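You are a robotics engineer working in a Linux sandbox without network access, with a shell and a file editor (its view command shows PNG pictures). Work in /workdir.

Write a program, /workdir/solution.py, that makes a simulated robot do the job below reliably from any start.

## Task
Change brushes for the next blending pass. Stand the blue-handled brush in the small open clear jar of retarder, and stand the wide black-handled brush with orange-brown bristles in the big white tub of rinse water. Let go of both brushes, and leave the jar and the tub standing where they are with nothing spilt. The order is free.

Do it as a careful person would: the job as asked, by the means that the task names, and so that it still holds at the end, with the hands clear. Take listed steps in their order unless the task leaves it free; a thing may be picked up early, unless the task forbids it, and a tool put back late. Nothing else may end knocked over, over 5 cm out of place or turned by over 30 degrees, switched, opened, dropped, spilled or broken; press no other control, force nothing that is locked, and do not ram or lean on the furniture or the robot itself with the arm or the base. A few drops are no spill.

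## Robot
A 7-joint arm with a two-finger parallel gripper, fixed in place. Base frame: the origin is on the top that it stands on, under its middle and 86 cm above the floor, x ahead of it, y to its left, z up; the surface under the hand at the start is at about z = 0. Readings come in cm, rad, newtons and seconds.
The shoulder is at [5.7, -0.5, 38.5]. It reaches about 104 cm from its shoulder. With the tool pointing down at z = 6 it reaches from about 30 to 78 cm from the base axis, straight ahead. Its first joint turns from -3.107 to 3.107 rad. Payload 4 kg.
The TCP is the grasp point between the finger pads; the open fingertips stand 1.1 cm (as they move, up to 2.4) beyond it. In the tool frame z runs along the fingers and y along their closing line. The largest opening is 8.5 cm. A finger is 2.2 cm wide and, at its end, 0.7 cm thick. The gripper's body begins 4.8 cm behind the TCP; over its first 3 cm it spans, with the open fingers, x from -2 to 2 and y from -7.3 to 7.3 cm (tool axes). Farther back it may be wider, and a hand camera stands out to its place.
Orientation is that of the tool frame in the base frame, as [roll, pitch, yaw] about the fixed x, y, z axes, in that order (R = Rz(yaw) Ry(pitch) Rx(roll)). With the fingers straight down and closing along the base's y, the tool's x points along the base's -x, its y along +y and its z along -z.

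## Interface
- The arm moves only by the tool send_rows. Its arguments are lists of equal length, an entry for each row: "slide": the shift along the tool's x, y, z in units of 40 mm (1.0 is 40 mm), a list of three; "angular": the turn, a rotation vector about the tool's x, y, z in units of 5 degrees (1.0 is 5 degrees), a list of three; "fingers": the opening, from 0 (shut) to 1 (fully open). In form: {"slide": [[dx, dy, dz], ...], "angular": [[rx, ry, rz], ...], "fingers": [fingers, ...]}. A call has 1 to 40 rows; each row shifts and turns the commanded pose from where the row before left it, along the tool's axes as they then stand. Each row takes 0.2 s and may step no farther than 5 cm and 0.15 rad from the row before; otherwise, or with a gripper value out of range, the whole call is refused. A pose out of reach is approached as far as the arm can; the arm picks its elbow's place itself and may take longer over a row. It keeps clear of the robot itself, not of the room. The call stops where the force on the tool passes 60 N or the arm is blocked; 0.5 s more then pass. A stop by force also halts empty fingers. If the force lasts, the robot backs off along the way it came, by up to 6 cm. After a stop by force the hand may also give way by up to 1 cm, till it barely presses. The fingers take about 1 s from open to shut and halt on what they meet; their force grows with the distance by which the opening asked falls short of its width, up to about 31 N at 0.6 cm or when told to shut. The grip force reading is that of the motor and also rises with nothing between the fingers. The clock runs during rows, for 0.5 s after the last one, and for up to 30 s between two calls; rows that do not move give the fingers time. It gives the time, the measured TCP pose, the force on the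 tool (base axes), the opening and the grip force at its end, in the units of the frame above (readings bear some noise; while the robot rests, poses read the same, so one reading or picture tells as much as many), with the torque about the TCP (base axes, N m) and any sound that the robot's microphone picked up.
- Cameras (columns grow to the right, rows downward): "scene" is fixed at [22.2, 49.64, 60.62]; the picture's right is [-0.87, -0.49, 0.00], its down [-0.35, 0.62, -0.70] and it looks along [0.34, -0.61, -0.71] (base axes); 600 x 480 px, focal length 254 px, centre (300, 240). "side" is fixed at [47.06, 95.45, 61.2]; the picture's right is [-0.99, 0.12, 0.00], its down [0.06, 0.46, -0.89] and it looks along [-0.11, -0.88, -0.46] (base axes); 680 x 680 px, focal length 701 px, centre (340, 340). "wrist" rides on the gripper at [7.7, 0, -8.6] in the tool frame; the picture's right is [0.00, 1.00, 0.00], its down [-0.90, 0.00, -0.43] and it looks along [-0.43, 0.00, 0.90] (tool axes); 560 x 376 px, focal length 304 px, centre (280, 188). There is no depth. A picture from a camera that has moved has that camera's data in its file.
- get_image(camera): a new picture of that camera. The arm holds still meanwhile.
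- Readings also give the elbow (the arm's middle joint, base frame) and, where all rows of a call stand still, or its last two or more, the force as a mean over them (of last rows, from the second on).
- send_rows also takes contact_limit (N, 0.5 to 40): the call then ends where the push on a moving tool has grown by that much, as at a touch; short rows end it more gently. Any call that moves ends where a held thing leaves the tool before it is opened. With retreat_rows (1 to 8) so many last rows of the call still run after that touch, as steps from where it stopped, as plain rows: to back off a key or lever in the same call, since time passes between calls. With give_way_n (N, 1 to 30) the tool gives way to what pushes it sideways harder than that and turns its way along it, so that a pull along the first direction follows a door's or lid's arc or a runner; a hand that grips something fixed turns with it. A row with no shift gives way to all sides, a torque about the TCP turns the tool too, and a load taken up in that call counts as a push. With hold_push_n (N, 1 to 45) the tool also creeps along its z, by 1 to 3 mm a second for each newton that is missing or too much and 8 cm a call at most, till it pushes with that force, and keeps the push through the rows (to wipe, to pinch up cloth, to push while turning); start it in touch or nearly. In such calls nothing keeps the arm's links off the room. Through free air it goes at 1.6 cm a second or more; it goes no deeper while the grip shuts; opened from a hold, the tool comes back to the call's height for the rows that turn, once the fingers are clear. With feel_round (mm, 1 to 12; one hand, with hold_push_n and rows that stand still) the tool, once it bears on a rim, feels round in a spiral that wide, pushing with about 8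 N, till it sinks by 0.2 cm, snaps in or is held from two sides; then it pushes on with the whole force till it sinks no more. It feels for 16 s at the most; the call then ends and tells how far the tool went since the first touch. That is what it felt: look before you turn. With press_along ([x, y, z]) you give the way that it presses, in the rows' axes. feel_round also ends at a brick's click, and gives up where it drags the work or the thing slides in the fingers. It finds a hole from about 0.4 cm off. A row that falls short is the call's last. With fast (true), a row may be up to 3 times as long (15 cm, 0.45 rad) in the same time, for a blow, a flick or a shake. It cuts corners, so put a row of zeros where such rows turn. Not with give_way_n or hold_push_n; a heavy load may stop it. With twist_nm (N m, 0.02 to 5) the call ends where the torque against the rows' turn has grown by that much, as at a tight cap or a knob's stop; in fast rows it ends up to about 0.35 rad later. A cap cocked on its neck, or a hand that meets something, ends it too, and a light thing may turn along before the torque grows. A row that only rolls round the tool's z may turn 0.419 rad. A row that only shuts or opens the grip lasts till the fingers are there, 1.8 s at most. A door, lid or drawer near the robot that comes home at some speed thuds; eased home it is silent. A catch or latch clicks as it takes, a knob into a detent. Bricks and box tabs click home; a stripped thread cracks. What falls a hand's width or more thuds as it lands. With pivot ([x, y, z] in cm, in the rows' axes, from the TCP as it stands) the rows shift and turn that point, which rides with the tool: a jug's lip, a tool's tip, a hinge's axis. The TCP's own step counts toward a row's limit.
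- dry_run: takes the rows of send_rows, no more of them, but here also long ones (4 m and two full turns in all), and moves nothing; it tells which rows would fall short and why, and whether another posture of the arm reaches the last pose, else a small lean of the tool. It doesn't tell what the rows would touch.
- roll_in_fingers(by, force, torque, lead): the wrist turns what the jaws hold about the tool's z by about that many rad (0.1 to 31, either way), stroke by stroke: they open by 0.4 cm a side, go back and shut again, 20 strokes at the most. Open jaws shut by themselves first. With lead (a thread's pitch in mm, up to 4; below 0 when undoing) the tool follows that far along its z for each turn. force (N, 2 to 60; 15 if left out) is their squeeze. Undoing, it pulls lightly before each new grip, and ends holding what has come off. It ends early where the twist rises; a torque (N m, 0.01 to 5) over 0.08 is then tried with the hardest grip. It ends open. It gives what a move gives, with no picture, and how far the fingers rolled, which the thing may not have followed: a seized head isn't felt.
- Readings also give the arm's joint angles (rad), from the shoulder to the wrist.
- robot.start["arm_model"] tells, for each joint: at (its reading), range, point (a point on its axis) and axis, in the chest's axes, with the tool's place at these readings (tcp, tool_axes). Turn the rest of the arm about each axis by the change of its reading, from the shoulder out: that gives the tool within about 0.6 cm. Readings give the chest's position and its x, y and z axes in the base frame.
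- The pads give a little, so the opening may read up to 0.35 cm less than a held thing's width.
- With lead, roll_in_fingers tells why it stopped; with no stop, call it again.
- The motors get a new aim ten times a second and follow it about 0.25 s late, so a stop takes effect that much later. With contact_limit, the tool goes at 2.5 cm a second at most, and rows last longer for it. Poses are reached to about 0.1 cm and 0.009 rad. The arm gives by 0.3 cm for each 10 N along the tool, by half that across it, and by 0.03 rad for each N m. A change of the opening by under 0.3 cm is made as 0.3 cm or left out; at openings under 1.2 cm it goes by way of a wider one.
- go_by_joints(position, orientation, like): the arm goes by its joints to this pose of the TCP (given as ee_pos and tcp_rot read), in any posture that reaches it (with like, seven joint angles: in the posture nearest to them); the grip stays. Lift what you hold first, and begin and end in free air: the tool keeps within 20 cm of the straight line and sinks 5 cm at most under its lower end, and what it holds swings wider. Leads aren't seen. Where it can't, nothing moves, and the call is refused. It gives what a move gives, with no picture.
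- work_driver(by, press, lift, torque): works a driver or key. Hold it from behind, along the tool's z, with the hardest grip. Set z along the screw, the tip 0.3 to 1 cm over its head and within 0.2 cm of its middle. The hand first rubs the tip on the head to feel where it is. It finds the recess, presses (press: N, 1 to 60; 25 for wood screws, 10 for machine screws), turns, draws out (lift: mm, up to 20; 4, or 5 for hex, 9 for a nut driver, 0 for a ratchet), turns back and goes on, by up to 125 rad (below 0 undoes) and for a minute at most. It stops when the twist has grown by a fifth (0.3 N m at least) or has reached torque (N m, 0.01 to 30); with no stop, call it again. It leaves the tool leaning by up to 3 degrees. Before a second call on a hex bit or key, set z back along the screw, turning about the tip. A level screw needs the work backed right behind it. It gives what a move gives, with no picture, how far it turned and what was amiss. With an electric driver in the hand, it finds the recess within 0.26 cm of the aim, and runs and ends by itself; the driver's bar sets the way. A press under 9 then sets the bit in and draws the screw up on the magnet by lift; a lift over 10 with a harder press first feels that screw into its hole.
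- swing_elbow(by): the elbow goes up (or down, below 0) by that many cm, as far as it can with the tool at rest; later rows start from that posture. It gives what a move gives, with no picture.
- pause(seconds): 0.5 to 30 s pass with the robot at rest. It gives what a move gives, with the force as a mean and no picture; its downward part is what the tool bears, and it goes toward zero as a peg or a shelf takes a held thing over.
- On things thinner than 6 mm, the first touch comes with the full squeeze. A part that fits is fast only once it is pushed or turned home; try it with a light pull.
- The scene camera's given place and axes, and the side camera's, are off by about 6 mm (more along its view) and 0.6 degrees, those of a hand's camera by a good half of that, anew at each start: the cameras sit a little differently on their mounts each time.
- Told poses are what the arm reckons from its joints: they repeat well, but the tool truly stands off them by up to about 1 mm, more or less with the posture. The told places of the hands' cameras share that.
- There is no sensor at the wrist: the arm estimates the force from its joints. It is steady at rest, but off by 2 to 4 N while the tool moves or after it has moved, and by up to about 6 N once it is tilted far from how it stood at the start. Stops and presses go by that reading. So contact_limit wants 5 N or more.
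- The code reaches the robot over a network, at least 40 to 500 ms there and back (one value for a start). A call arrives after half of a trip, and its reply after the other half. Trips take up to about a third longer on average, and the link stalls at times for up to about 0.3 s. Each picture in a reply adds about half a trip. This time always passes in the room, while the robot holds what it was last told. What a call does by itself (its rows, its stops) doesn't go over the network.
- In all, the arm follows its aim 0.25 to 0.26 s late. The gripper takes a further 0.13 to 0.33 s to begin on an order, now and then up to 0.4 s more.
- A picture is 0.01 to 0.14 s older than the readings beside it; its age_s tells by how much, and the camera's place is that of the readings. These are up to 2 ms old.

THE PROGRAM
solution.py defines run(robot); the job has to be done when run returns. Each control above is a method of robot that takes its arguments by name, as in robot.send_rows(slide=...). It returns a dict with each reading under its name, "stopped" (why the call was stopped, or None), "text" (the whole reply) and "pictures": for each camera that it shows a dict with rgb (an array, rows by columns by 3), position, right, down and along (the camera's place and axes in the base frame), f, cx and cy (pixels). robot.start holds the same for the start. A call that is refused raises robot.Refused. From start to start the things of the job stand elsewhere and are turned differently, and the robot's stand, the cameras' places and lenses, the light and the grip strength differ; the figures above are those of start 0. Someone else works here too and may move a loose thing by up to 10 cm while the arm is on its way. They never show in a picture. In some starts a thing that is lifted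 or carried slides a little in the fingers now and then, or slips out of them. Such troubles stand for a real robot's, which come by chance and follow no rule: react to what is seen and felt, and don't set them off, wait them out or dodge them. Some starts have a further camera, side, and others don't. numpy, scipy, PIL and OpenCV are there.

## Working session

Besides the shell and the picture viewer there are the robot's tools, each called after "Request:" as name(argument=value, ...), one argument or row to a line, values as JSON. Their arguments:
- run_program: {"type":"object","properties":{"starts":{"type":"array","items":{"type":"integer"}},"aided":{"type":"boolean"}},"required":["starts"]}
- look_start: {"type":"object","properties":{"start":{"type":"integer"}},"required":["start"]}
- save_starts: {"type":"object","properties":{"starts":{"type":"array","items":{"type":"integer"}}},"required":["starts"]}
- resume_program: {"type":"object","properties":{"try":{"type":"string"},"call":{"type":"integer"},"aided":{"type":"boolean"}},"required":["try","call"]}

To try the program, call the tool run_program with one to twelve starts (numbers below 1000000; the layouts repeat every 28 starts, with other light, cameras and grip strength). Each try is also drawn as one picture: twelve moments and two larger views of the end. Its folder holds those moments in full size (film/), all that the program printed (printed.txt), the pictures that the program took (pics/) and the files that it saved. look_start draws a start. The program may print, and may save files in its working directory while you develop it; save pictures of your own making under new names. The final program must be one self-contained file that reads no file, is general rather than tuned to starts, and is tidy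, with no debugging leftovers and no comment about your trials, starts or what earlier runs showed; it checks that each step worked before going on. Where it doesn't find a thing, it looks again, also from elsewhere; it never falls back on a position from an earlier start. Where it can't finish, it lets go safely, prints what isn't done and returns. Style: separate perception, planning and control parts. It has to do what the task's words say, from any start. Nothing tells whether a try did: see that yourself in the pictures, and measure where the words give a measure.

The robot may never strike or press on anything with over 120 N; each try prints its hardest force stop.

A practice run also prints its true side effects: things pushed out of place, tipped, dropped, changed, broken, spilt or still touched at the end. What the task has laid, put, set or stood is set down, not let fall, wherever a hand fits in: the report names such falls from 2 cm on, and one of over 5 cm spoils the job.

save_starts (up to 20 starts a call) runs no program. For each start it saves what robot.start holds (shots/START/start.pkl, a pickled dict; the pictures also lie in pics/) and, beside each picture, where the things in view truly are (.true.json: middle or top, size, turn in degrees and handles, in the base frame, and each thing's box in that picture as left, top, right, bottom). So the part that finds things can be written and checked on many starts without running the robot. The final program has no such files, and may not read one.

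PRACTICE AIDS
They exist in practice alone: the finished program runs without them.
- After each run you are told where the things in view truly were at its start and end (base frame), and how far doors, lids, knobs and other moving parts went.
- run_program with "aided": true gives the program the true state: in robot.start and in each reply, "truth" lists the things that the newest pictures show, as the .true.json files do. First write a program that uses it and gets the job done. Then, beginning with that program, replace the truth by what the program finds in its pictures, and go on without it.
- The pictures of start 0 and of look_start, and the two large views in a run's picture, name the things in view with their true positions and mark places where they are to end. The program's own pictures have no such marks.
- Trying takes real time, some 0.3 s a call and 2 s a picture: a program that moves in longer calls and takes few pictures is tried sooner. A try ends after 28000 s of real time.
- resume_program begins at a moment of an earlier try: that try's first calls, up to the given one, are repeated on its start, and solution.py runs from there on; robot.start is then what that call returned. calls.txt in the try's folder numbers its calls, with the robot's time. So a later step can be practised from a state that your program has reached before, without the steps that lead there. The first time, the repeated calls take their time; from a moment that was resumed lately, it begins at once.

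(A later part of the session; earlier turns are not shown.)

```bash
cd /workdir && ls && cat build.sh && wc -l src/*.py && cat src/a_head.py src/b_view.py
```

```text
build.sh
data.py
dev_aided.py
drops.py
e1.py
e1r.py
e2.py
e3.py
e4.py
e5.py
e6.py
e7.py
e8.py
ev.py
final.py
geo.py
logs.py
mont.py
notes.py
pics
plantest.py
rings.py
runs
shots
show1.py
show3.py
solution.py
src
start0
t1.py
t2.py
t3.py
t4.py
t5.py
t6.py
t7.py
tab.py
v
worst.py
#!/bin/bash
cd /workdir
cat src/a_head.py src/b_view.py src/b_find.py src/c_plan.py src/d_control.py > final.py
if [ "$1" = final ]; then cp final.py solution.py; else cat final.py src/z_log.py > solution.py; fi
python3 -c "import ast;ast.parse(open('solution.py').read())" && wc -l solution.py
  147 src/a_head.py
  299 src/b_find.py
   26 src/b_stub.py
  123 src/b_view.py
  450 src/c_plan.py
  426 src/d_control.py
   10 src/z_fault.py
   74 src/z_log.py
 1555 total
"""Stand the wide brush in the rinse tub and the blue brush in the retarder jar.

A brush is pinched by its handle with the hand leaning over the tail, so that the hand can
later hold it upright, bristles down, and the wrist camera keeps the head in view.  A brush
that lies badly for this grasp is first laid down again on a free spot.

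Lengths are in cm and angles in rad.  Poses are 4 x 4 matrices in the base frame.
"""
from contextlib import suppress
from dataclasses import dataclass

import cv2
import numpy as np
from scipy.sparse.csgraph import dijkstra
from scipy.spatial.transform import Rotation

# ======================================================================================
# Geometry
# ======================================================================================

UP = np.array([0.0, 0.0, 1.0])


def turn(axis, angle):
    """Poses turned by `angle` (any shape) about the axis "x", "y" or "z"."""
    i, j = {"x": (1, 2), "y": (2, 0), "z": (0, 1)}[axis]
    pose = np.tile(np.eye(4), np.shape(angle) + (1, 1))
    pose[..., i, i] = pose[..., j, j] = np.cos(angle)
    pose[..., j, i] = np.sin(angle)
    pose[..., i, j] = -np.sin(angle)
    return pose


def shift(x=0.0, y=0.0, z=0.0):
    """Poses shifted by x, y and z (any shapes that broadcast)."""
    offset = np.stack(np.broadcast_arrays(x, y, z), axis=-1)
    pose = np.tile(np.eye(4), offset.shape[:-1] + (1, 1))
    pose[..., :3, 3] = offset
    return pose


def invert(pose):
    return np.linalg.inv(pose)


def apply(pose, points):
    """Points (n, 3) carried by poses (..., 4, 4); gives (..., n, 3)."""
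    return points @ np.swapaxes(pose[..., :3, :3], -1, -2) + pose[..., None, :3, 3]


def gap(first, second):
    """Distance and angle between two poses."""
    step = invert(first) @ second
    return np.linalg.norm(step[:3, 3]), Rotation.from_matrix(step[:3, :3]).magnitude()


def between(first, second, count):
    """`count` even steps on the straight way from one pose to another, the last included."""
    share = np.arange(1, count + 1)[:, None] / count
    rotvec = Rotation.from_matrix(first[:3, :3].T @ second[:3, :3]).as_rotvec()
    poses = shift(*(first[:3, 3] + share * (second[:3, 3] - first[:3, 3])).T)
    poses[:, :3, :3] = first[:3, :3] @ Rotation.from_rotvec(share * rotvec).as_matrix()
    return poses


def combinations(*values):
    """Every combination of the given values, as one flat array for each argument."""
    return [grid.ravel() for grid in np.meshgrid(*values, indexing="ij")]


def heading(vector):
    return np.arctan2(vector[..., 1], vector[..., 0])


# ======================================================================================
# The things of the job
# ======================================================================================

@dataclass(frozen=True)
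class Brush:
    """A flat brush.  Its frame has x toward the bristles and z square to the flat side."""
    name: str
    outline: tuple          # (x, half width) from the tail to the tip
    ferrule: float          # x where the metal begins
    bristles: float         # x where the bristles begin
    grip: float             # x where the fingers pinch
    handle_colour: str
    bristle_colours: tuple  # dry, and then dipped if that changes them

    @property
    def tail(self):
        return self.outline[0][0]

    @property
    def tip(self):
        return self.outline[-1][0]

    def half_width(self, x):
        return np.interp(x, *np.transpose(self.outline))


@dataclass(frozen=True)
class Vessel:
    """An open, round vessel that stands on the table."""
    name: str
    height: float
    radius: float           # at its widest
    mouth: float            # inner radius at the rim
    floor: float            # height of the inner bottom
    floor_radius: float
    level: float            # height of the liquid
    liquid_colour: str
    rings: tuple            # round edges: (height, radius, -1 near half, 1 far half or 0 all)


HALF_THICKNESS = 0.6        # of both handles
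WIDE_BRUSH = Brush(
    "wide brush", ((-9.8, 0.3), (-4.0, 0.65), (0.5, 0.8), (4.3, 0.65), (6.2, 1.45),
                   (8.3, 2.4), (9.8, 2.5), (13.2, 2.6)),
    6.2, 9.8, -0.7, "black", ("orange", "lilac"))
BLUE_BRUSH = Brush(
    "blue brush", ((-9.4, 0.25), (-3.5, 0.58), (0.5, 0.7), (4.5, 0.55), (6.3, 0.62),
                   (8.2, 1.2), (9.4, 1.25), (11.9, 1.3)),
    6.3, 9.4, 0.3, "navy", ("lilac",))
TUB = Vessel("rinse tub", 11.9, 6.2, 5.3, 0.3, 4.4, 6.8, "milky",
             ((11.7, 5.3, 1), (10.2, 5.9, 1), (6.8, 5.15, 0), (11.8, 5.8, -1), (9.9, 5.8, -1)))
JAR = Vessel("retarder jar", 8.2, 3.4, 2.6, 0.7, 2.9, 4.3, "grey",
             ((7.8, 2.55, 1), (6.3, 3.1, 1), (7.5, 2.85, -1), (5.9, 3.1, -1), (4.1, 3.1, 0),
              (0.2, 3.0, -1)))
STEPS = ((WIDE_BRUSH, TUB), (BLUE_BRUSH, JAR))

# The wrist camera in the tool frame, with x to the picture's right, y down and z ahead.
CAMERA = shift(7.7, 0.0, -8.6) @ turn("y", -0.4455) @ turn("z", np.pi / 2)
FULL_OPENING = 8.5
WORK_OPENING = 4.0
FINGER_REACH = 2.35         # of the nearly shut fingertips beyond the TCP
FINGER_HALF_WIDTH = 1.1


class Setback(Exception):
    """A step did not work out; the job looks again and goes on from what it finds."""


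class Missing(Exception):
    """A thing was not found anywhere."""


# ======================================================================================
# Perception
# ======================================================================================

def ramp(value, zero, one):
    """0 at `zero`, 1 at `one`, straight between them and level outside."""
    return np.clip((value - zero) / (one - zero), 0, 1)


def blur(image, sigma):
    return cv2.GaussianBlur(image, (0, 0), sigma)


def disc(radius):
    return cv2.getStructuringElement(cv2.MORPH_ELLIPSE, (2 * radius + 1, 2 * radius + 1))


class View:
    """A wrist picture with its geometry, its edge directions and its colour classes."""

    def __init__(self, picture, tool, opening):
        self.tool = tool
        self.position = np.array(picture["position"])
        self.axes = np.array([picture["right"], picture["down"], picture["along"]])
        self.focal = picture["f"]
        self.centre = np.array([picture["cx"], picture["cy"]]) - 0.5
        rgb = picture["rgb"].astype(np.float32)
        self.seen = np.ones(rgb.shape[:2], np.float32)
        for side in (-1, 1):
            half = opening / 2
            finger = [(1.1, half, FINGER_REACH), (-1.1, half, FINGER_REACH),
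                      (1.1, half + 0.8, FINGER_REACH), (1.1, half + 1.3, 0), (1.1, half + 1.3, -2),
                      (-2, half, -2)]
            links = [(1.1, half + 0.5, -1.7), (1.9, half + 2.3, -2.0), (1.9, half + 3.1, -2.6),
                     (1.9, half + 4.2, -6.5), (-4, 9, -7), (-4, 0, -7), (-4, 0, -5)]
            for part in (finger, links):
                self.hide(apply(tool, np.array(part) * (1, side, 1)), 9)
        smooth = blur(rgb, 0.8)
        pale = smooth.min(axis=2)
        brightest = pale > np.percentile(pale[self.seen > 0], 85) - 1
        self.colour = smooth / (np.median(smooth[brightest], axis=0) + 1e-3)
        self.light = blur(self.colour.mean(axis=2), 1.0)
        self.edges = self.edge_field(self.colour)
        self.classes = self.colour_classes(self.colour)

    @staticmethod
    def colour_classes(colour):
        """For each colour of the things, how well each pixel fits it, from 0 to 1."""
        red, green, blue = np.moveaxis(colour, 2, 0)
        blueness = (blue - red) / (red + green + blue + 0.1)
        return {
            "black": ramp(green, 0.65, 0.35) * ramp(np.abs(blueness), 0.16, 0.08),
            "navy": ramp(red, 0.75, 0.45) * ramp(blueness, 0.05, 0.13),
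            "orange": ramp(-blueness, 0.12, 0.25) * ramp(red - green, 0.05, 0.15),
            "lilac": ramp(blueness, 0.01, 0.045) * ramp(red, 0.4, 0.55),
            "grey": ramp(green, 0.9, 0.72) * ramp(green, 0.3, 0.45)
            * ramp(np.abs(blueness - 0.02), 0.08, 0.04),
            "milky": ramp(red, 0.65, 0.85) * ramp(np.abs(blueness - 0.035), 0.08, 0.04)}

    @staticmethod
    def edge_field(colour):
        """Edge normals as doubled-angle vectors, scaled by the contrast round about."""
        dx = cv2.Sobel(colour, cv2.CV_32F, 1, 0, scale=1 / 8)
        dy = cv2.Sobel(colour, cv2.CV_32F, 0, 1, scale=1 / 8)
        xx, yy, xy = (blur(part.mean(axis=2), 0.7) for part in (dx * dx, dy * dy, dx * dy))
        energy = xx + yy
        scale = np.sqrt((energy + 2e-5) * (0.5 * energy + blur(energy, 2.5) + 2e-5))
        return np.dstack([(xx - yy) / scale, 2 * xy / scale])

    def project(self, points):
        local = (points - self.position) @ self.axes.T
        return self.centre + self.focal * local[..., :2] / np.maximum(local[..., 2:], 0.5)

    def at_height(self, pixels, height):
        """Where the rays through pixels meet a level plane; NaN where they don't."""
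        rays = np.insert((pixels - self.centre) / self.focal, 2, 1, axis=-1) @ self.axes
        length = np.where(rays[..., 2:] < -0.2, (height - self.position[2]) / rays[..., 2:], np.nan)
        return self.position + length * rays

    def hide(self, points, margin):
        """Leaves out the part of the picture that a body with these corners covers."""
        hull = cv2.convexHull(self.project(points).astype(np.int32))
        cv2.fillConvexPoly(self.seen, hull, 0)
        cv2.polylines(self.seen, [hull], True, 0, 2 * margin)

    @staticmethod
    def sample(image, pixels):
        """The image's values at pixels (rows, columns, 2); 0 outside it."""
        if not pixels.size:
            return np.zeros(pixels.shape[:-1] + image.shape[2:])
        parts = np.array_split(pixels.astype(np.float32), 1 + len(pixels) // 30000)
        return np.concatenate([cv2.remap(image, part, None, cv2.INTER_LINEAR) for part in parts])

    def edge_match(self, points, ahead):
        """How well edges run from `points` toward `ahead`, and whether the points are seen."""
        pixels = self.project(points)
        way = self.project(ahead) - pixels
        u, v = way[..., 0], way[..., 1]
        field, seen = self.sample(self.edges, pixels), self.sample(self.seen, pixels)
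        match = field[..., 0] * (v * v - u * u) - 2 * field[..., 1] * u * v
        return match / (u * u + v * v + 1e-9) * seen, seen

    def colour_match(self, name, points, extend=False):
        """How well the picture has a colour at points, and whether the points are seen.

        With `extend`, points outside the picture take the colour at its border.
        """
        pixels = self.project(points)
        if extend:
            pixels = np.clip(pixels, 0, np.array(self.seen.shape[::-1]) - 1)
        seen = self.sample(self.seen, pixels)
        return self.sample(self.classes[name], pixels) * seen, seen

    def level_grid(self, height, spacing):
        """Points (n, 3) that cover what the picture shows of a level plane."""
        rows, columns = np.nonzero(self.seen)
        points = self.at_height(np.column_stack([columns, rows]), height)
        points = points[np.linalg.norm(points - self.position, axis=1) < 100]
        cells = np.unique(np.round(points[:, 0] / spacing) + 1j * np.round(points[:, 1] / spacing))
        return np.column_stack([cells.real * spacing, cells.imag * spacing,
                                np.full(len(cells), height)])
```

```bash
cd /workdir && cat src/b_find.py
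```

```text
def climb(score, start, spreads, rounds=16, count=160):
    """Searches round `start` for the values with the highest score; gives them and the score."""
    random = np.random.default_rng(0)
    centre, cover = np.array(start, float), np.diag(np.square(spreads))
    best, best_score = centre, -np.inf
    for _ in range(rounds):
        trials = random.multivariate_normal(centre, cover, count)
        trials[0] = best
        scores = score(trials)
        elite = trials[np.argsort(-scores)[:count // 10]]
        best, best_score = elite[0], scores.max()
        cover = 0.3 * cover + 0.7 * (elite - centre).T @ (elite - centre) / len(elite)
        centre = elite.mean(axis=0)
    return best, best_score


def climb_from(score, starts, spreads, rounds, count):
    """The best result of climbs from several starting values."""
    return max((climb(score, start, spreads, rounds, count) for start in starts),
               key=lambda fit: fit[1])


def peaks(values, scores, apart, count):
    """The best-scoring rows of `values` that differ from each other by `apart` somewhere."""
    chosen = []
    left = np.argsort(-scores)
    while len(left) and len(chosen) < count:
        chosen.append(values[left[0]])
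        left = left[(np.abs(values[left] - chosen[-1]) > apart).any(axis=1)]
    return chosen


def flat(x, y):
    """Points (n, 3) in the plane z = 0."""
    x, y = np.broadcast_arrays(x, y)
    return np.column_stack([x.ravel(), y.ravel(), np.zeros(x.size)])


# ---- brushes ----

def stripe_score(view, poses, colour, inside, left, right):
    """Evidence for a colour at points of a thing and against it on both sides of them."""
    on, seen = view.colour_match(colour, apply(poses, inside))
    beside = np.maximum(view.colour_match(colour, apply(poses, left), extend=True)[0],
                        view.colour_match(colour, apply(poses, right), extend=True)[0])
    return (seen * (on - 0.7 * beside - 0.3)).mean(axis=-1)


def handle_score(view, brush, poses, until=np.inf):
    x = np.linspace(brush.tail + 1, min(brush.ferrule - 0.5, until), 16)
    aside = brush.half_width(x) + 0.5
    zigzag = 0.3 * brush.half_width(x) * (-1) ** np.arange(len(x))
    return stripe_score(view, poses, brush.handle_colour,
                        flat(x, zigzag), flat(x, aside), flat(x, -aside))


def brush_score(view, brush, poses):
    """Evidence for a brush at poses: about 1 for a full match and 0 where nothing is seen."""
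    x, y = combinations(np.linspace(brush.bristles + 0.4, brush.tip - 0.4, 4), [-0.7, 0, 0.7])
    width = brush.half_width(x)
    stripe = flat(x, y * width), flat(x, width + 0.5), flat(x, -width - 0.5)
    bristles = np.max([stripe_score(view, poses, colour, *stripe) - 0.15 * rank
                       for rank, colour in enumerate(brush.bristle_colours)], axis=0)
    x, side = combinations(np.linspace(brush.tail + 0.3, brush.tip - 0.3, 36), [-1, 1])
    points = [flat(x, side * brush.half_width(x))]
    ahead = [flat(x + 0.1, side * brush.half_width(x + 0.1))]
    for x, z in ((brush.ferrule, 0.4), (brush.bristles, 0.4), (brush.tip - 0.15, 0.0)):
        y = np.linspace(-0.7, 0.7, 6) * brush.half_width(x)
        points.append(flat(x, y) + z * UP)
        ahead.append(flat(x, y + 0.1) + z * UP)
    match, seen = view.edge_match(apply(poses, np.vstack(points)), apply(poses, np.vstack(ahead)))
    edges = (match - 0.15 * seen).mean(axis=-1)
    return 0.7 * handle_score(view, brush, poses) + 0.35 * bristles + 0.8 * edges


def lying(values):
    """Poses of a lying brush for rows of (x, y, yaw, rise, pitch)."""
    x, y, yaw, rise, pitch = np.moveaxis(values, -1, 0)
    return shift(x, y, HALF_THICKNESS + rise) @ turn("z", yaw) @ turn("y", pitch)


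def find_brush(view, brush):
    """The best fit of a brush that lies on the table or on something low, and its score."""
    grid = view.level_grid(HALF_THICKNESS, 0.35)
    on = view.colour_match(brush.handle_colour, grid[:, None])[0][:, 0]
    grid, on = grid[on > 0.5], on[on > 0.5]
    if not len(grid):
        return None, 0.0
    angles = np.radians(np.arange(0, 360, 30))
    around, seen = view.colour_match(brush.handle_colour,
                                     grid[:, None] + 1.7 * flat(np.cos(angles), np.sin(angles)))
    thin = on - (around + 0.5 * (1 - seen)).mean(axis=1)
    grid = grid[np.argsort(-thin)[:500]]
    seed, yaw = combinations(np.arange(len(grid)), np.radians(np.arange(0, 360, 5)))
    values = np.column_stack([grid[seed, :2], yaw, np.zeros((len(yaw), 2))])
    values = values[np.argsort(-handle_score(view, brush, lying(values)))[:1500]]
    starts = peaks(values, brush_score(view, brush, lying(values)), (3, 3, 0.5, 1, 1), 4)

    def flat_score(rows):
        return brush_score(view, brush, lying(np.pad(rows, ((0, 0), (0, 2)))))

    def raised_score(rows):
        lowest = rows[:, 3] - 10 * np.abs(rows[:, 4])
        unlikely = np.maximum(-0.5 - lowest, 0) + np.maximum(rows[:, 3] - 4.5, 0)
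        return brush_score(view, brush, lying(rows)) - 0.2 * unlikely

    level, score = climb_from(flat_score, np.array(starts)[:, :3], (0.6, 0.6, 0.04), 10, 100)
    level = np.append(level, (0, 0))
    if np.linalg.norm(lying(level)[:3, 3] - view.position) < 36:
        raised, raised_best = climb(raised_score, level, (0.8, 0.8, 0.03, 1.0, 0.06), 22)
        if raised_best > score + 0.08 and raised[3] > 0.7:
            return lying(raised), raised_best
    return lying(level), score


class GripWatch:
    """Follows a brush in the fingers against a picture taken while it still lay there."""

    def __init__(self, view, brush, place):
        self.brush = brush
        expected = self.centred(invert(view.tool) @ place)

        def placed(rows):
            along, aside, yaw = rows.T
            return expected @ shift(along, aside) @ turn("z", yaw)

        def score(rows):
            doubt = np.square(rows / (1.5, 0.6, 0.02)).sum(axis=1)
            return brush_score(view, brush, view.tool @ placed(rows)) - 0.02 * np.sqrt(doubt)

        rows = np.column_stack(combinations(
            np.arange(-11, 11, 0.1), np.arange(-0.7, 0.71, 0.05), [-0.015, 0, 0.015]))
        best, self.score = climb(score, rows[score(rows).argmax()], (0.08, 0.04, 0.008), 8)
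        self.pictured = placed(best[None])[0]       # bears the camera's mounting error
        self.offset = best[0]                       # along the brush, from where it was expected
        self.first = expected @ shift(self.offset)
        self.pinch = (invert(self.first) @ shift(z=1.0))[0, 3]
        self.slip = np.zeros(3)
        x, share = combinations(np.arange(self.pinch - 3, brush.ferrule - 0.2, 0.12),
                                np.linspace(-0.5, 0.5, 5))
        self.spots = flat(x, share * brush.half_width(x)) + 0.5 * UP
        self.marks = self.handle_marks(view, self.pictured[None])

    @staticmethod
    def centred(pose):
        """The pose in the tool frame that a brush takes when the pads close on its handle."""
        x_axis = pose[:3, 0] * (1, 0, 1) / np.hypot(pose[0, 0], pose[2, 0])
        y_axis = np.array([0, np.sign(pose[1, 1]), 0])
        centred = shift(pose[0, 3], 0, pose[2, 3])
        centred[:3, :3] = np.column_stack([x_axis, y_axis, np.cross(x_axis, y_axis)])
        return centred

    def handle_marks(self, view, poses):
        """Changes of brightness along the handle, which its print and paint specks make."""
        pixels = view.project(apply(view.tool @ poses, self.spots))
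        light, seen = view.sample(view.light, pixels), view.sample(view.seen, pixels)
        return (light[:, 5:] - light[:, :-5]) * seen[:, 5:] * seen[:, :-5]

    def slipped(self, rows):
        slide, pitch, across = np.moveaxis(rows, -1, 0)
        return shift(self.pinch, 0, across) @ turn("y", pitch) @ shift(slide - self.pinch)

    @property
    def pose(self):
        return self.first @ self.slipped(self.slip)

    def update(self, view):
        """Measures how far the brush has slid and swivelled between the pads."""
        def score(rows):
            poses = self.pictured @ self.slipped(rows)
            marks = self.handle_marks(view, poses)
            alike = marks @ self.marks[0] / (np.linalg.norm(marks, axis=1)
                                             * np.linalg.norm(self.marks) + 1e-6)
            change = np.linalg.norm((rows - self.slip) / (1.5, 0.15, 0.15), axis=1)
            return brush_score(view, self.brush, view.tool @ poses) + 0.5 * alike - 0.03 * change

        rows = self.slip + np.column_stack(combinations(
            np.arange(-2, 4, 0.1), np.arange(-0.45, 0.46, 0.015), [0]))
        starts = peaks(rows, score(rows), (0.4, 0.06, 1), 3)
        self.slip, self.score = climb_from(score, starts, (0.08, 0.01, 0.05), 8, 60)

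    def cover(self, view):
        """Leaves the brush out of a picture."""
        brush, pose = self.brush, view.tool @ self.pictured @ self.slipped(self.slip)
        for ends in ((self.pinch - 2, brush.ferrule - 2), (brush.ferrule - 2, brush.tip)):
            x, side = combinations(np.linspace(*ends, 5), [-1, 1])
            view.hide(apply(pose, flat(x, side * brush.half_width(x))), 6)


# ---- vessels ----

def vessel_score(view, vessel, places, count=16):
    """Evidence for a vessel at places (n, 2): about 1 for a full match and 0 where unseen."""
    frames = shift(*places.T) @ turn("z", heading(places - view.position[:2]))
    halves = {half: np.linspace(-1.47, 1.47, count) + (half < 0) * np.pi for half in (-1, 1)}
    halves[0] = np.concatenate([halves[-1], halves[1]])
    points, ahead = (np.vstack([flat(np.cos(halves[half] + step), np.sin(halves[half] + step))
                                * radius + height * UP for height, radius, half in vessel.rings])
                     for step in (-0.02, 0.02))
    match, seen = view.edge_match(apply(frames, points), apply(frames, ahead))
    angles = halves[0][::2]
    surface = 0.6 * vessel.mouth * flat(np.cos(angles), np.sin(angles)) + vessel.level * UP
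    liquid, liquid_seen = view.colour_match(vessel.liquid_colour, apply(frames, surface))
    return (1.5 * (match - 0.1 * seen).mean(axis=-1)
            + 0.4 * (liquid - 0.6 * liquid_seen).mean(axis=-1))


def find_vessel(view, vessel, near=None, within=np.inf):
    """The best fit of a vessel, if asked only `within` a distance of a pose, and its score."""
    grid = view.level_grid(vessel.level, 0.4)[:, :2]
    if near is not None:
        grid = grid[np.linalg.norm(grid - near[:2, 3], axis=1) < within]
    if not len(grid):
        return None, 0.0
    starts = peaks(grid, vessel_score(view, vessel, grid, 5), 1.0, 6)
    place, score = climb_from(lambda rows: vessel_score(view, vessel, rows),
                              starts, (0.25, 0.25), 6, 50)
    return shift(*place), score


def find(view, thing):
    return find_brush(view, thing) if isinstance(thing, Brush) else find_vessel(view, thing)


def standing_score(view, brush, vessel, place):
    """Evidence that the brush stands in the vessel at `place`, leaning whichever way."""
    depth = vessel.height - vessel.floor

    def score(rows):
        x, y, toward, lean = rows.T
        foot = place @ shift(x, y, vessel.floor) @ turn("z", toward)
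        poses = foot @ turn("y", lean + np.pi / 2) @ shift(-brush.tip)
        eye = apply(invert(poses), view.position[None])[:, 0]
        poses = poses @ turn("x", np.arctan2(-eye[:, 1], eye[:, 2]))
        at_rim = np.hypot(x + depth * np.tan(lean) * np.cos(toward),
                          y + depth * np.tan(lean) * np.sin(toward))
        outside = (np.maximum(at_rim - vessel.mouth, 0)
                   + np.maximum(np.hypot(x, y) - vessel.floor_radius, 0))
        return handle_score(view, brush, poses, brush.tip - depth) - outside

    steps = np.linspace(-0.8, 0.8, 7) * vessel.floor_radius
    rows = np.column_stack(combinations(steps, steps, np.radians(np.arange(0, 360, 8)),
                                        np.radians(np.arange(3, 40, 4))))
    return climb(score, rows[score(rows).argmax()], (0.4, 0.4, 0.08, 0.04), 8)[1]


# ---- the table ----

class TableMap:
    """What pictures from above show of the table, on a grid of 1 cm round the robot."""
    REACH = 110

    def __init__(self):
        steps = np.arange(-self.REACH, self.REACH + 1.0)
        self.points = flat(*np.meshgrid(steps, steps)).reshape(len(steps), len(steps), 3)
        self.looks, self.dark, self.marked, self.edge_distance = np.zeros(
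            (4, len(steps), len(steps)), np.float32)

    def add(self, view):
        red, green, blue = np.moveaxis(view.colour, 2, 0)
        tinted = ramp(np.abs(blue - red) + np.abs(red - green), 0.07, 0.2)
        rough = ramp(blur(np.abs(view.light - blur(view.light, 4)), 2), 0.01, 0.03)
        dim = ramp(view.light, 0.8, 0.6)
        pixels = view.project(self.points)
        seen = view.sample(view.seen, pixels) > 0.9
        self.looks += seen
        self.dark += seen * view.sample(dim * (1 - tinted), pixels)
        self.marked += seen * view.sample(blur(np.max([tinted, rough, dim], axis=0), 2), pixels)
        void = (self.looks == 0) | (self.dark > 0.4 * self.looks)
        void = cv2.morphologyEx(void.astype(np.uint8), cv2.MORPH_OPEN, disc(5))
        _, labels = cv2.connectedComponents(1 - void)
        top = labels == np.bincount(labels[labels > 0], minlength=2).argmax()
        top &= void == 0
        self.edge_distance = cv2.distanceTransform(top.astype(np.uint8), cv2.DIST_L2, 5)

    def erase(self, brush, place):
        """Counts the cloth under a lying brush as plain."""
        x, y, _ = np.moveaxis(apply(invert(place), self.points), -1, 0)
        beyond = np.max([brush.tail - x, x - brush.tip, np.abs(y) - brush.half_width(x)], axis=0)
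        self.marked[beyond < 2.2] = 0

    def read(self, grid, points):
        return View.sample(grid, points[..., :2] + self.REACH)

    def inland(self, brush, poses):
        """How far a brush at poses (n, 4, 4) keeps from the table's edge and from unseen parts."""
        points = apply(poses, flat(np.linspace(brush.tail + 4, brush.tip - 2, 4), 0))
        return self.read(self.edge_distance, points).min(axis=1)

    def crowding(self, brush, spots):
        """A cost for laying a brush at spots: low on plain cloth far from the table's edge."""
        marked = np.where(self.looks > 0, self.marked / np.maximum(self.looks, 1), 1)
        points = apply(spots, flat(np.linspace(brush.tail, brush.tip, 8), 0))
        clutter = self.read(blur(marked.astype(np.float32), 2.0), points)
        inland = self.inland(brush, spots)
        costs = 8 * clutter.mean(axis=1) + 16 * clutter.max(axis=1) ** 2 + 6 * ramp(inland, 16, 4)
        return np.where((inland > 4) & (clutter.max(axis=1) < 0.75), costs, np.inf)
```

```bash
cd /workdir && cat src/c_plan.py
```

```text
# ======================================================================================
# Planning
# ======================================================================================

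LOW_CLUTTER = 3.6           # paint tubes, rags and canvases are no higher than this
TALL_CLUTTER = 11.0         # bottles are no higher than this
TRAVEL_HEIGHT = 14.5        # of fingertips and bristles where a free move begins or ends
SWIVELS = np.radians(np.arange(-80, 81, 10))

# Balls (x, y, z, radius) that cover the hand in the tool frame.
FINGER_BALLS = np.array([(0, side * y, z, radius) for side in (-1, 1)
                         for y, z, radius in ((2.2, 1.3, 1.1), (2.5, -0.8, 1.3), (3.4, -3.2, 2.1))])
HAND_BALLS = np.array([
    (0, -4.3, -6.0, 2.2), (0, 4.3, -6.0, 2.2), (0, -4.3, -8.3, 2.2), (0, 4.3, -8.3, 2.2),
    (0, 0, -7.0, 2.6), (0, 0, -12.0, 4.2), (0, 0, -17.0, 4.2), (0, 0, -22.0, 4.2),
    (0, 0, -27.0, 5.0), (0, 0, -31.0, 5.5), (-3.8, 0, -9.4, 2.4), (8.2, 0, -9.6, 2.3),
    (5.8, -3.0, -15.0, 2.3), (5.8, 3.0, -15.0, 2.3)])

# The robot's own stand: a box (low corner, high corner) and posts (x, y, radius, top).
PLATE = np.array([(-9.5, -14.5, 6.0), (12.5, 22.0, 10.3)])
STAND_POSTS = ((0.0, 0.0, 11.5, 7.0), (6.0, 0.0, 6.0, 44.0), (-6.0, 16.0, 4.5, 120.0))


class Arm:
    """Kinematics of the arm: a ball shoulder, an elbow and a ball wrist."""

    def __init__(self, start):
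        model = start["arm_model"]
        point = np.array(model["point"]) + start["chest position"]
        tcp = np.array(model["tcp"]) + start["chest position"]
        self.shoulder = np.array([*point[0, :2], point[1, 2]])
        self.upper = np.linalg.norm(point[3] - point[1])
        self.fore = np.linalg.norm(point[5] - point[3])
        self.hand = np.linalg.norm(tcp - point[5])
        self.low, self.high = np.transpose(model["range"])

    def forward(self, q):
        """Elbow point, wrist point and tool pose for joint angles (..., 7)."""
        q = np.moveaxis(q, -1, 0)
        elbow = shift(*self.shoulder) @ turn("z", q[0]) @ turn("y", q[1]) @ shift(z=self.upper)
        wrist = elbow @ turn("z", -q[2]) @ turn("y", q[3]) @ shift(z=self.fore)
        tool = wrist @ turn("z", -q[4]) @ turn("y", q[5]) @ turn("z", np.pi - q[6])
        return elbow[..., :3, 3], wrist[..., :3, 3], tool @ shift(z=self.hand)

    def inverse(self, tool):
        """Joint angles (..., postures, 7) for tool poses (..., 4, 4); NaN out of reach."""
        tool = tool[..., None, :, :]
        reach = tool[..., :3, 3] - self.hand * tool[..., :3, 2] - self.shoulder
        span = np.linalg.norm(reach, axis=-1, keepdims=True)
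        along = reach / span
        upward = UP - along[..., 2:] * along
        upward /= np.linalg.norm(upward, axis=-1, keepdims=True) + 1e-9
        outward = (np.cos(SWIVELS)[:, None] * upward
                   + np.sin(SWIVELS)[:, None] * np.cross(along, upward))
        cosine = (self.upper ** 2 + span ** 2 - self.fore ** 2) / (2 * self.upper * span)
        cosine = np.where(cosine < 1, cosine, np.nan)
        upper = cosine * along + np.sqrt(1 - cosine ** 2) * outward
        fore = (reach - self.upper * upper) / self.fore
        postures = []
        for side in (1, -1):
            q1, q2 = heading(side * upper), side * np.arccos(np.clip(upper[..., 2], -1, 1))
            frame = turn("z", q1) @ turn("y", q2)
            local = np.einsum("...ji,...j->...i", frame[..., :3, :3], fore)
            q3, q4 = -heading(local), np.arccos(np.clip(local[..., 2], -1, 1))
            frame = frame @ turn("z", -q3) @ turn("y", q4)
            rest = np.swapaxes(frame[..., :3, :3], -1, -2) @ tool[..., :3, :3]
            for flip in (1, -1):
                q5 = -heading(flip * rest[..., :, 2])
                q6 = flip * np.arccos(np.clip(rest[..., 2, 2], -1, 1))
                q7 = heading(flip * rest[..., 2, :])
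                postures.append(np.stack([q1, q2, q3, q4, q5, q6, q7], axis=-1))
        return np.concatenate(postures, axis=-2)

    def margin(self, q):
        """How far the joints are from the nearest end of their ranges."""
        return np.minimum(q - self.low, self.high - q).min(axis=-1)

    def strain(self, q):
        """A cost that grows near the joints' ends and near a stretched wrist."""
        ends = np.exp(-np.minimum(q - self.low, self.high - q) / 0.2).sum(axis=-1)
        return 4 * ends + 3 * np.exp(-np.abs(q[..., 5]) / 0.2) + 0.3 * np.abs(q[..., 2])


def brush_balls(brush):
    """Balls that cover a brush, in its own frame."""
    x = np.linspace(brush.tail, brush.tip - HALF_THICKNESS, 12)
    y = np.maximum(brush.half_width(x) - HALF_THICKNESS, 0)
    return np.array([(a, side * b, 0, HALF_THICKNESS) for a, b in zip(x, y) for side in (-1, 1)])


def lies_flat(place):
    return place[2, 3] < HALF_THICKNESS + 0.3


@dataclass
class Load:
    """A brush in the fingers, with its pose in the tool frame."""
    brush: Brush
    pose: np.ndarray

    def balls(self):
        balls = brush_balls(self.brush)
        return np.column_stack([apply(self.pose, balls[:, :3]), balls[:, 3]])

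    def head_in_view(self):
        """Whether the wrist camera sees the root of the bristles above the fingers."""
        _, down, ahead, _ = invert(CAMERA) @ self.pose @ (self.brush.bristles, 0, 0, 1)
        return -0.6 < down / ahead < 0


class Planner:
    """Chooses grasps, ways to stand a brush, viewpoints and routes among known obstacles."""

    def __init__(self, arm, table, places, filled):
        self.arm = arm
        self.table = table
        self.places = places        # thing -> pose where it was last seen
        self.filled = filled        # vessels that may have a brush standing in them
        self.variety = 0.0          # chance added to the costs, so that a failed way isn't repeated
        self.random = np.random.default_rng(0)

    # ---- clearances ----

    def clearance(self, centres, radii, skip=None):
        """Least distance of balls (..., n) from the stand and from the vessels but `skip`."""
        posts = list(STAND_POSTS)
        for brush, vessel in STEPS:
            if vessel in self.places and vessel is not skip:
                x, y = self.places[vessel][:2, 3]
                posts.append((x, y, vessel.radius, vessel.height))
                if vessel in self.filled:
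                    posts.append((x, y, vessel.radius + 7, brush.tip - brush.tail + 1))
        outside = np.maximum(PLATE[0] - centres, centres - PLATE[1])
        distance = np.linalg.norm(np.maximum(outside, 0), axis=-1)
        for x, y, radius, top in posts:
            aside = np.hypot(centres[..., 0] - x, centres[..., 1] - y) - radius
            above = centres[..., 2] - top
            distance = np.minimum(distance, np.hypot(np.maximum(aside, 0), np.maximum(above, 0)))
        return (distance - radii).min(axis=-1)

    def room(self, tool, balls, floor, skip=None):
        """Clearance of balls that ride on tool poses, with clutter up to the height `floor`."""
        centres = apply(tool, balls[:, :3])
        return np.minimum(self.clearance(centres, balls[:, 3], skip),
                          (centres[..., 2] - balls[:, 3]).min(axis=-1) - floor)

    def arm_room(self, q):
        """Clearance of the upper arm and the forearm."""
        elbow, wrist, _ = self.arm.forward(q)
        links = [self.arm.shoulder + share * (elbow - self.arm.shoulder) for share in (0.5, 0.75)]
        links += [elbow + share * (wrist - elbow) for share in (0.0, 0.25, 0.5, 0.75)]
        centres = np.stack(links, axis=-2)
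        return np.minimum(self.clearance(centres, 6.0), centres[..., 2].min(axis=-1) - 18)

    def travel_room(self, tool, load):
        balls = [FINGER_BALLS, HAND_BALLS] + ([load.balls()] if load else [])
        return self.room(tool, np.vstack(balls), TALL_CLUTTER)

    # ---- postures ----

    def postures(self, strokes, costs):
        """The ways to run through strokes (n, poses, 4, 4) without a change of posture.

        Gives each way's stroke number, its cost, and its joint angles (ways, poses, 7).
        """
        usable = np.flatnonzero(np.isfinite(costs))
        q = np.swapaxes(self.arm.inverse(strokes[usable]), 1, 2)
        jump = np.abs(np.diff(q, axis=2)).max(axis=(2, 3), initial=0)
        stroke, posture = np.nonzero((self.arm.margin(q).min(axis=2) > 0.08) & (jump < 1.2))
        q, jump, stroke = q[stroke, posture], jump[stroke, posture], usable[stroke]
        cost = costs[stroke] + self.arm.strain(q).max(axis=1) + 2 * jump ** 2
        cost += self.variety * self.random.random(len(costs))[stroke]
        clear = self.arm_room(q[:, [0, -1]]).min(axis=1) > 1.5
        return stroke[clear], cost[clear], q[clear]

    def best_way(self, strokes, costs, joints):
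        """The cheapest stroke and the posture to begin it in, counting the way from `joints`."""
        stroke, cost, q = self.postures(strokes, costs)
        if not len(stroke):
            return None
        best = np.argmin(cost + 0.6 * np.linalg.norm(q[:, 0] - joints, axis=-1))
        return strokes[stroke[best]], q[best, 0]

    # ---- grasps ----

    @staticmethod
    def grasp_in_brush(station, tilt, side):
        """Tool poses in a lying brush's frame, the fingers' lowest corner just over the table.

        A positive `tilt` leans the hand over the tail; `side` 1 has the camera toward the
        bristles and -1 toward the tail.
        """
        corner = -np.sign(tilt) * side * FINGER_HALF_WIDTH
        return (shift(station, 0, 0.2 - HALF_THICKNESS) @ turn("y", -tilt) @ turn("x", np.pi)
                @ turn("z", np.where(side > 0, 0, np.pi)) @ shift(-corner, 0, -FINGER_REACH))

    @staticmethod
    def pick_strokes(grasps):
        """For each grasp: the poses to look from, to check from, to grasp and to lift to."""
        near = shift(z=1.5) @ grasps @ shift(z=-3)
        back = np.where(grasps[..., 2, 0] > 0.4, 9.0, 17.0)
        rise = np.maximum(TRAVEL_HEIGHT + back * grasps[..., 2, 2], 0)
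        look = shift(z=rise) @ grasps @ shift(z=-back)
        return np.stack([look, near, grasps, shift(z=TRAVEL_HEIGHT) @ grasps], axis=-3)

    def pick_costs(self, strokes):
        """A cost for the closeness of obstacles on pick strokes; infinite where they hit."""
        poses = np.concatenate([strokes, (strokes[:, :-1] + strokes[:, 1:]) / 2], axis=1)
        room = self.room(poses, np.vstack([FINGER_BALLS, HAND_BALLS]), -np.inf).min(axis=1)
        return np.where(room > 0.8, 6 * np.exp(-room / 1.5), np.inf)

    def lift_offset(self, brush):
        """A sideways shift for lifting a brush clear of the stand and of the table's edge."""
        size, way = combinations([0, 5, 10, 14], np.radians(np.arange(0, 360, 30)))
        x, y = size * np.cos(way), size * np.sin(way)
        share = np.linspace(0.3, 1, 5)[:, None]
        path = shift(share * x, share * y, share * TRAVEL_HEIGHT) @ self.places[brush]
        room = self.room(path, brush_balls(brush), -np.inf).min(axis=0)
        best = np.argmin(0.15 * size + 10 * ramp(room, 1.5, -0.6)
                         + 3 * ramp(self.table.inland(brush, path[-1]), 7, 0))
        return x[best], y[best]

    def plan_pick(self, brush, vessel, joints):
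        """A pick stroke and its posture: for standing the brush, else for laying it anew."""
        tilt, slide = combinations(np.radians([45, 40, 35]), [0.0, -1.0, 1.0])
        grasps = self.grasp_in_brush(brush.grip + slide, tilt, np.ones_like(tilt))
        liking = 10 * (tilt[0] - tilt) + 1.2 * np.abs(slide)
        if lies_flat(self.places[brush]):
            way = self.best_pick(brush, grasps, liking, joints,
                                 lambda load: self.stand_strokes(load, vessel))
            if way:
                return way
        tilt, side, station = combinations(np.radians(np.arange(-45, 46, 7.5)), [1, -1],
                                           [2.0, -0.5, -3.0])
        grasps = self.grasp_in_brush(station, tilt, side)
        liking = 1.5 * np.abs(tilt) + 0.6 * np.abs(station - 2.0) + 0.5 * (side < 0)
        liking[self.room(self.places[brush] @ grasps, HAND_BALLS, LOW_CLUTTER) < 0] = np.inf
        spots = self.free_spots(brush)
        return self.best_pick(brush, grasps, liking, joints,
                              lambda load: self.lay_strokes(load, *spots))

    def best_pick(self, brush, grasps, liking, joints, onward_strokes):
        """The best of some grasps, counting the strokes that are to follow with the brush."""
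        strokes = self.pick_strokes(self.places[brush] @ grasps)
        strokes[:, 3, :2, 3] += self.lift_offset(brush)
        stroke, cost, q = self.postures(strokes, liking + self.pick_costs(strokes))
        cost += 0.2 * np.linalg.norm(q[:, 0] - joints, axis=-1)
        total = np.full(len(cost), np.inf)
        for number in dict.fromkeys(stroke[np.argsort(cost)]):
            mine = stroke == number
            if cost[mine].min() > (total - 4).min():
                break
            _, onward, goals = self.postures(*onward_strokes(Load(brush, invert(grasps[number]))))
            way = np.linalg.norm(q[mine, None, -1] - goals[:, 0], axis=-1)
            total[mine] = cost[mine] + (onward + way).min(axis=1, initial=np.inf)
        if not np.isfinite(total).any():
            return None
        return strokes[stroke[total.argmin()]], q[total.argmin(), 0]

    # ---- laying a brush down ----

    def wrist_span(self, tools):
        wrists = tools[..., :3, 3] - self.arm.hand * tools[..., :3, 2]
        return np.linalg.norm(wrists - self.arm.shoulder, axis=-1)

    def free_spots(self, brush):
        """Free places on the table where the brush would lie well for standing it, and costs."""
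        old = self.places[brush][:2, 3]
        steps = np.arange(-45, 46, 2.5)
        x, y, yaw = combinations(old[0] + steps, old[1] + steps, np.radians(np.arange(0, 360, 15)))
        spots = shift(x, y, HALF_THICKNESS) @ turn("z", yaw)
        span = self.wrist_span(spots @ self.grasp_in_brush(brush.grip, np.radians(45), 1))
        spots = spots[(span > 32) & (span < 66)]
        costs = (0.06 * np.linalg.norm(spots[:, :2, 3] - old, axis=-1)
                 + self.table.crowding(brush, spots))
        order = np.argsort(costs)[:min(6000, np.isfinite(costs).sum())]
        spots, costs = spots[order], costs[order]
        clear = self.room(spots, brush_balls(brush), -np.inf) > 5
        for other, vessel in STEPS:
            if other is not brush and other in self.places and vessel not in self.filled:
                ours = apply(spots, brush_balls(brush)[::3, :3])
                theirs = apply(self.places[other], brush_balls(other)[::3, :3])
                clear &= np.linalg.norm(ours[:, :, None] - theirs, axis=-1).min(axis=(1, 2)) > 6
        return spots[clear], costs[clear]

    def lay_strokes(self, load, spots, costs):
        """Strokes (over a spot, on it, and away in two steps) and costs for a held brush."""
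        span = self.wrist_span(spots @ invert(load.pose))
        chosen = np.flatnonzero((span > 29) & (span < 69))[:120]
        spots, costs = spots[chosen], costs[chosen]
        again = self.pick_strokes(spots @ self.grasp_in_brush(load.brush.grip, np.radians(45), 1))
        spot, cost, _ = self.postures(again, costs + 2 * self.pick_costs(again))
        costs = np.full(len(spots), np.inf)
        np.minimum.at(costs, spot, cost)
        strokes = self.pick_strokes(spots @ invert(load.pose))[:, ::-1]
        return strokes, costs + self.pick_costs(strokes)

    def plan_lay(self, load, joints):
        return self.best_way(*self.lay_strokes(load, *self.free_spots(load.brush)), joints)

    # ---- standing a brush ----

    def stand_strokes(self, load, vessel):
        """Strokes and costs for standing a held brush in a vessel.

        A stroke's poses: to look from, high over the mouth, just over it, with the head
        through it, with the bristles on the bottom, and away.  A positive lean takes the
        handle toward the rim on the far side from the hand.
        """
        brush, centre = load.brush, self.places[vessel]
        outward = heading(centre[:3, 3] - self.arm.shoulder)
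        swing, lean, side = combinations(np.radians(np.arange(-100, 101, 10)),
                                         np.radians([18, 12, 6, 0, -6, -12, -18]), [-1, 1])
        frame = centre @ turn("z", outward + swing)
        depth = vessel.height - vessel.floor
        play = np.sqrt((vessel.floor_radius - 0.9) ** 2 - brush.half_width(brush.tip) ** 2)
        foot = np.clip(-0.5 * depth * np.tan(lean), -play, play)

        def holding(ahead, aside, height, slant):
            return (frame @ shift(ahead, aside, height) @ turn("z", np.pi)
                    @ turn("y", np.pi / 2 - slant) @ shift(-brush.tip) @ invert(load.pose))

        entry = np.minimum(lean, 0.4 * lean)
        down = holding(foot, 0, vessel.floor, lean)
        away = shift(z=3) @ down @ shift(z=-9)
        strokes = np.stack([
            holding(-11 - vessel.radius / 2, side * (vessel.radius + 5), TRAVEL_HEIGHT + 1, entry),
            holding(-vessel.radius - 1, 0, max(TALL_CLUTTER + 0.5, vessel.height + 1.5), entry),
            holding(0, 0, vessel.height + 1.5, entry),
            holding(foot / 2, 0, vessel.floor + depth / 2, (entry + lean) / 2), down, away], axis=1)
        room = np.minimum(self.room(strokes, HAND_BALLS, LOW_CLUTTER + 2).min(axis=1),
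                          self.travel_room(strokes[:, 0], load))
        rim_gap = vessel.mouth - HALF_THICKNESS - np.abs(foot + depth * np.tan(lean))
        low = np.maximum(-self.room(down, HAND_BALLS, TALL_CLUTTER + 0.5, vessel), 0)
        overhang = ramp(self.table.inland(brush, strokes[:, 0] @ load.pose), 7, 0)
        costs = 0.5 * rim_gap + 1.5 * (lean <= 0) + low + 2 * overhang + 6 * np.exp(-room / 1.5)
        fingers_out = self.room(down, FINGER_BALLS, vessel.height, vessel) > 0
        sound = (room > 0.8) & (rim_gap > 0.7) & fingers_out & load.head_in_view()
        return strokes, np.where(sound, costs, np.inf)

    def plan_stand(self, load, vessel, joints):
        return self.best_way(*self.stand_strokes(load, vessel), joints)

    # ---- viewpoints ----

    def sweeps(self):
        """Sets of tool poses that look down on rings round the robot, the likeliest parts first."""
        for radius, height, bearings in (
                (52, 56, (46, 23, 0, -23, -46)), (52, 56, (-69, -92)), (52, 56, (-115, -138)),
                (52, 56, (69, 92)), (40, 42, range(80, -141, -22)), (68, 44, range(-120, 81, 16))):
            ring = shift(*self.arm.shoulder[:2]) @ turn("z", np.radians(bearings))
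            yield ring @ shift(radius, 0, height) @ turn("x", np.pi) @ invert(CAMERA)

    def plan_pose(self, tool, load, joints):
        """A posture for a tool pose in free air, or None."""
        costs = np.where(self.travel_room(tool[None], load) < 2, np.inf, 0)
        way = self.best_way(tool[None, None], costs, joints)
        return way and way[1]

    def plan_view(self, point, distance, load, joints, bearing=None):
        """A posture that shows `point` above the fingers, from `bearing` if that is given."""
        around, slant, roll = combinations(np.radians(np.arange(0, 360, 30)),
                                           np.radians([10, 25, 40, 52]),
                                           np.radians(np.arange(0, 360, 45)))
        aside = 0.4 if load else 0.0
        tools = (shift(*point) @ turn("z", around) @ turn("y", slant) @ shift(z=distance)
                 @ turn("x", np.pi) @ turn("z", roll) @ turn("y", aside) @ turn("x", -0.2)
                 @ invert(CAMERA))
        costs = 3 * slant
        if bearing is not None:
            costs = 4 * np.abs(slant - 0.5) - 4 * np.cos(around - bearing)
        costs[self.travel_room(tools, load) < 2] = np.inf
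        way = self.best_way(tools[:, None], costs, joints)
        return way and way[1]

    # ---- routes ----

    def route(self, start, goal, load):
        """Postures that lead from `start` to `goal` by straight moves of the joints.

        A held brush stays low, over the table and near the straight line if that can be done.
        """
        limits = ((6, 6), (10, 6), (18, 4), (18, 0), (45, 0)) if load else ((25, 0), (60, 0))
        for slack, inland in limits:
            nodes = np.vstack([start, goal])
            fits = self.route_test(nodes, load, slack, inland)
            if self.link_is_free(start, goal, fits):
                return [goal]
            vias = self.via_postures(nodes, slack)
            nodes = np.vstack([nodes, vias[fits(vias)][:250]])
            lengths = np.linalg.norm(nodes[:, None] - nodes, axis=-1)
            lengths = lengths + 0.1 * lengths ** 2 + 0.6
            free = set()
            for _ in range(300):
                _, before = dijkstra(lengths, indices=1, return_predecessors=True)
                if before[0] < 0:
                    break
                path = [0]
                while path[-1] != 1:
                    path.append(before[path[-1]])
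                for a, b in zip(path, path[1:]):
                    if (a, b) not in free and not self.link_is_free(nodes[a], nodes[b], fits):
                        lengths[a, b] = lengths[b, a] = 0
                        break
                    free.add((a, b))
                else:
                    return list(nodes[path[1:]])
        raise Setback("no free route was found")

    def route_test(self, ends, load, slack, inland):
        """A test for postures: clear of everything and within `slack` of the straight line."""
        tools = self.arm.forward(ends)[2]
        first, last = tools[:, :3, 3]
        need = min(2.0, self.travel_room(tools, load).min() - 0.3, self.arm_room(ends).min() - 0.3)
        if inland:
            inland = min(inland, self.table.inland(load.brush, tools @ load.pose).min() - 0.5)

        def fits(q):
            tool = self.arm.forward(q)[2]
            way, offset = last - first, tool[:, :3, 3] - first
            share = np.clip(offset @ way / (way @ way + 1e-9), 0, 1)
            stray = np.linalg.norm((offset - share[:, None] * way) * (1, 1, 0.6), axis=-1)
            room = np.minimum(self.travel_room(tool, load), self.arm_room(q))
            over_table = inland <= 0 or self.table.inland(load.brush, tool @ load.pose) > inland
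            return (stray < slack) & (room > need) & (tool[:, 2, 2] < 0.1) & over_table
        return fits

    def link_is_free(self, first, last, fits):
        q = np.linspace(first, last, 3 + int(np.abs(last - first).max() / 0.04))
        points = self.arm.forward(q)[2][:, :3, 3]
        sag = points[[0, -1], 2].min() - points[:, 2].min()
        bow = np.linalg.norm(points - np.linspace(points[0], points[-1], len(q)), axis=-1).max()
        return sag < 3.5 and bow < 16 and fits(q).all()

    def via_postures(self, ends, slack, count=700):
        """Random postures between two others, with the tool near the straight line."""
        share = self.random.uniform(-0.1, 1.1, (count, 1)).clip(0, 1)
        spread = self.random.uniform(0, 1, (count, 1))
        q = ends[0] + share * (ends[1] - ends[0]) + self.random.normal(0, 0.5, (count, 7)) * spread
        first, last = self.arm.forward(ends)[2][:, :3, 3]
        offset = self.random.normal(0, min(slack, 25) / 2, (count, 3))
        offset[:, 2] = np.abs(offset[:, 2]) + 3
        tools = self.arm.forward(q)[2]
        tools[:, :3, 3] = first + share * (last - first) + offset
        options = self.arm.inverse(tools)
        distance = np.linalg.norm(options - q[:, None], axis=-1)
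        distance[~(self.arm.margin(options) > 0.1)] = np.inf
        return options[np.arange(count), distance.argmin(axis=1)][np.isfinite(distance.min(axis=1))]
```

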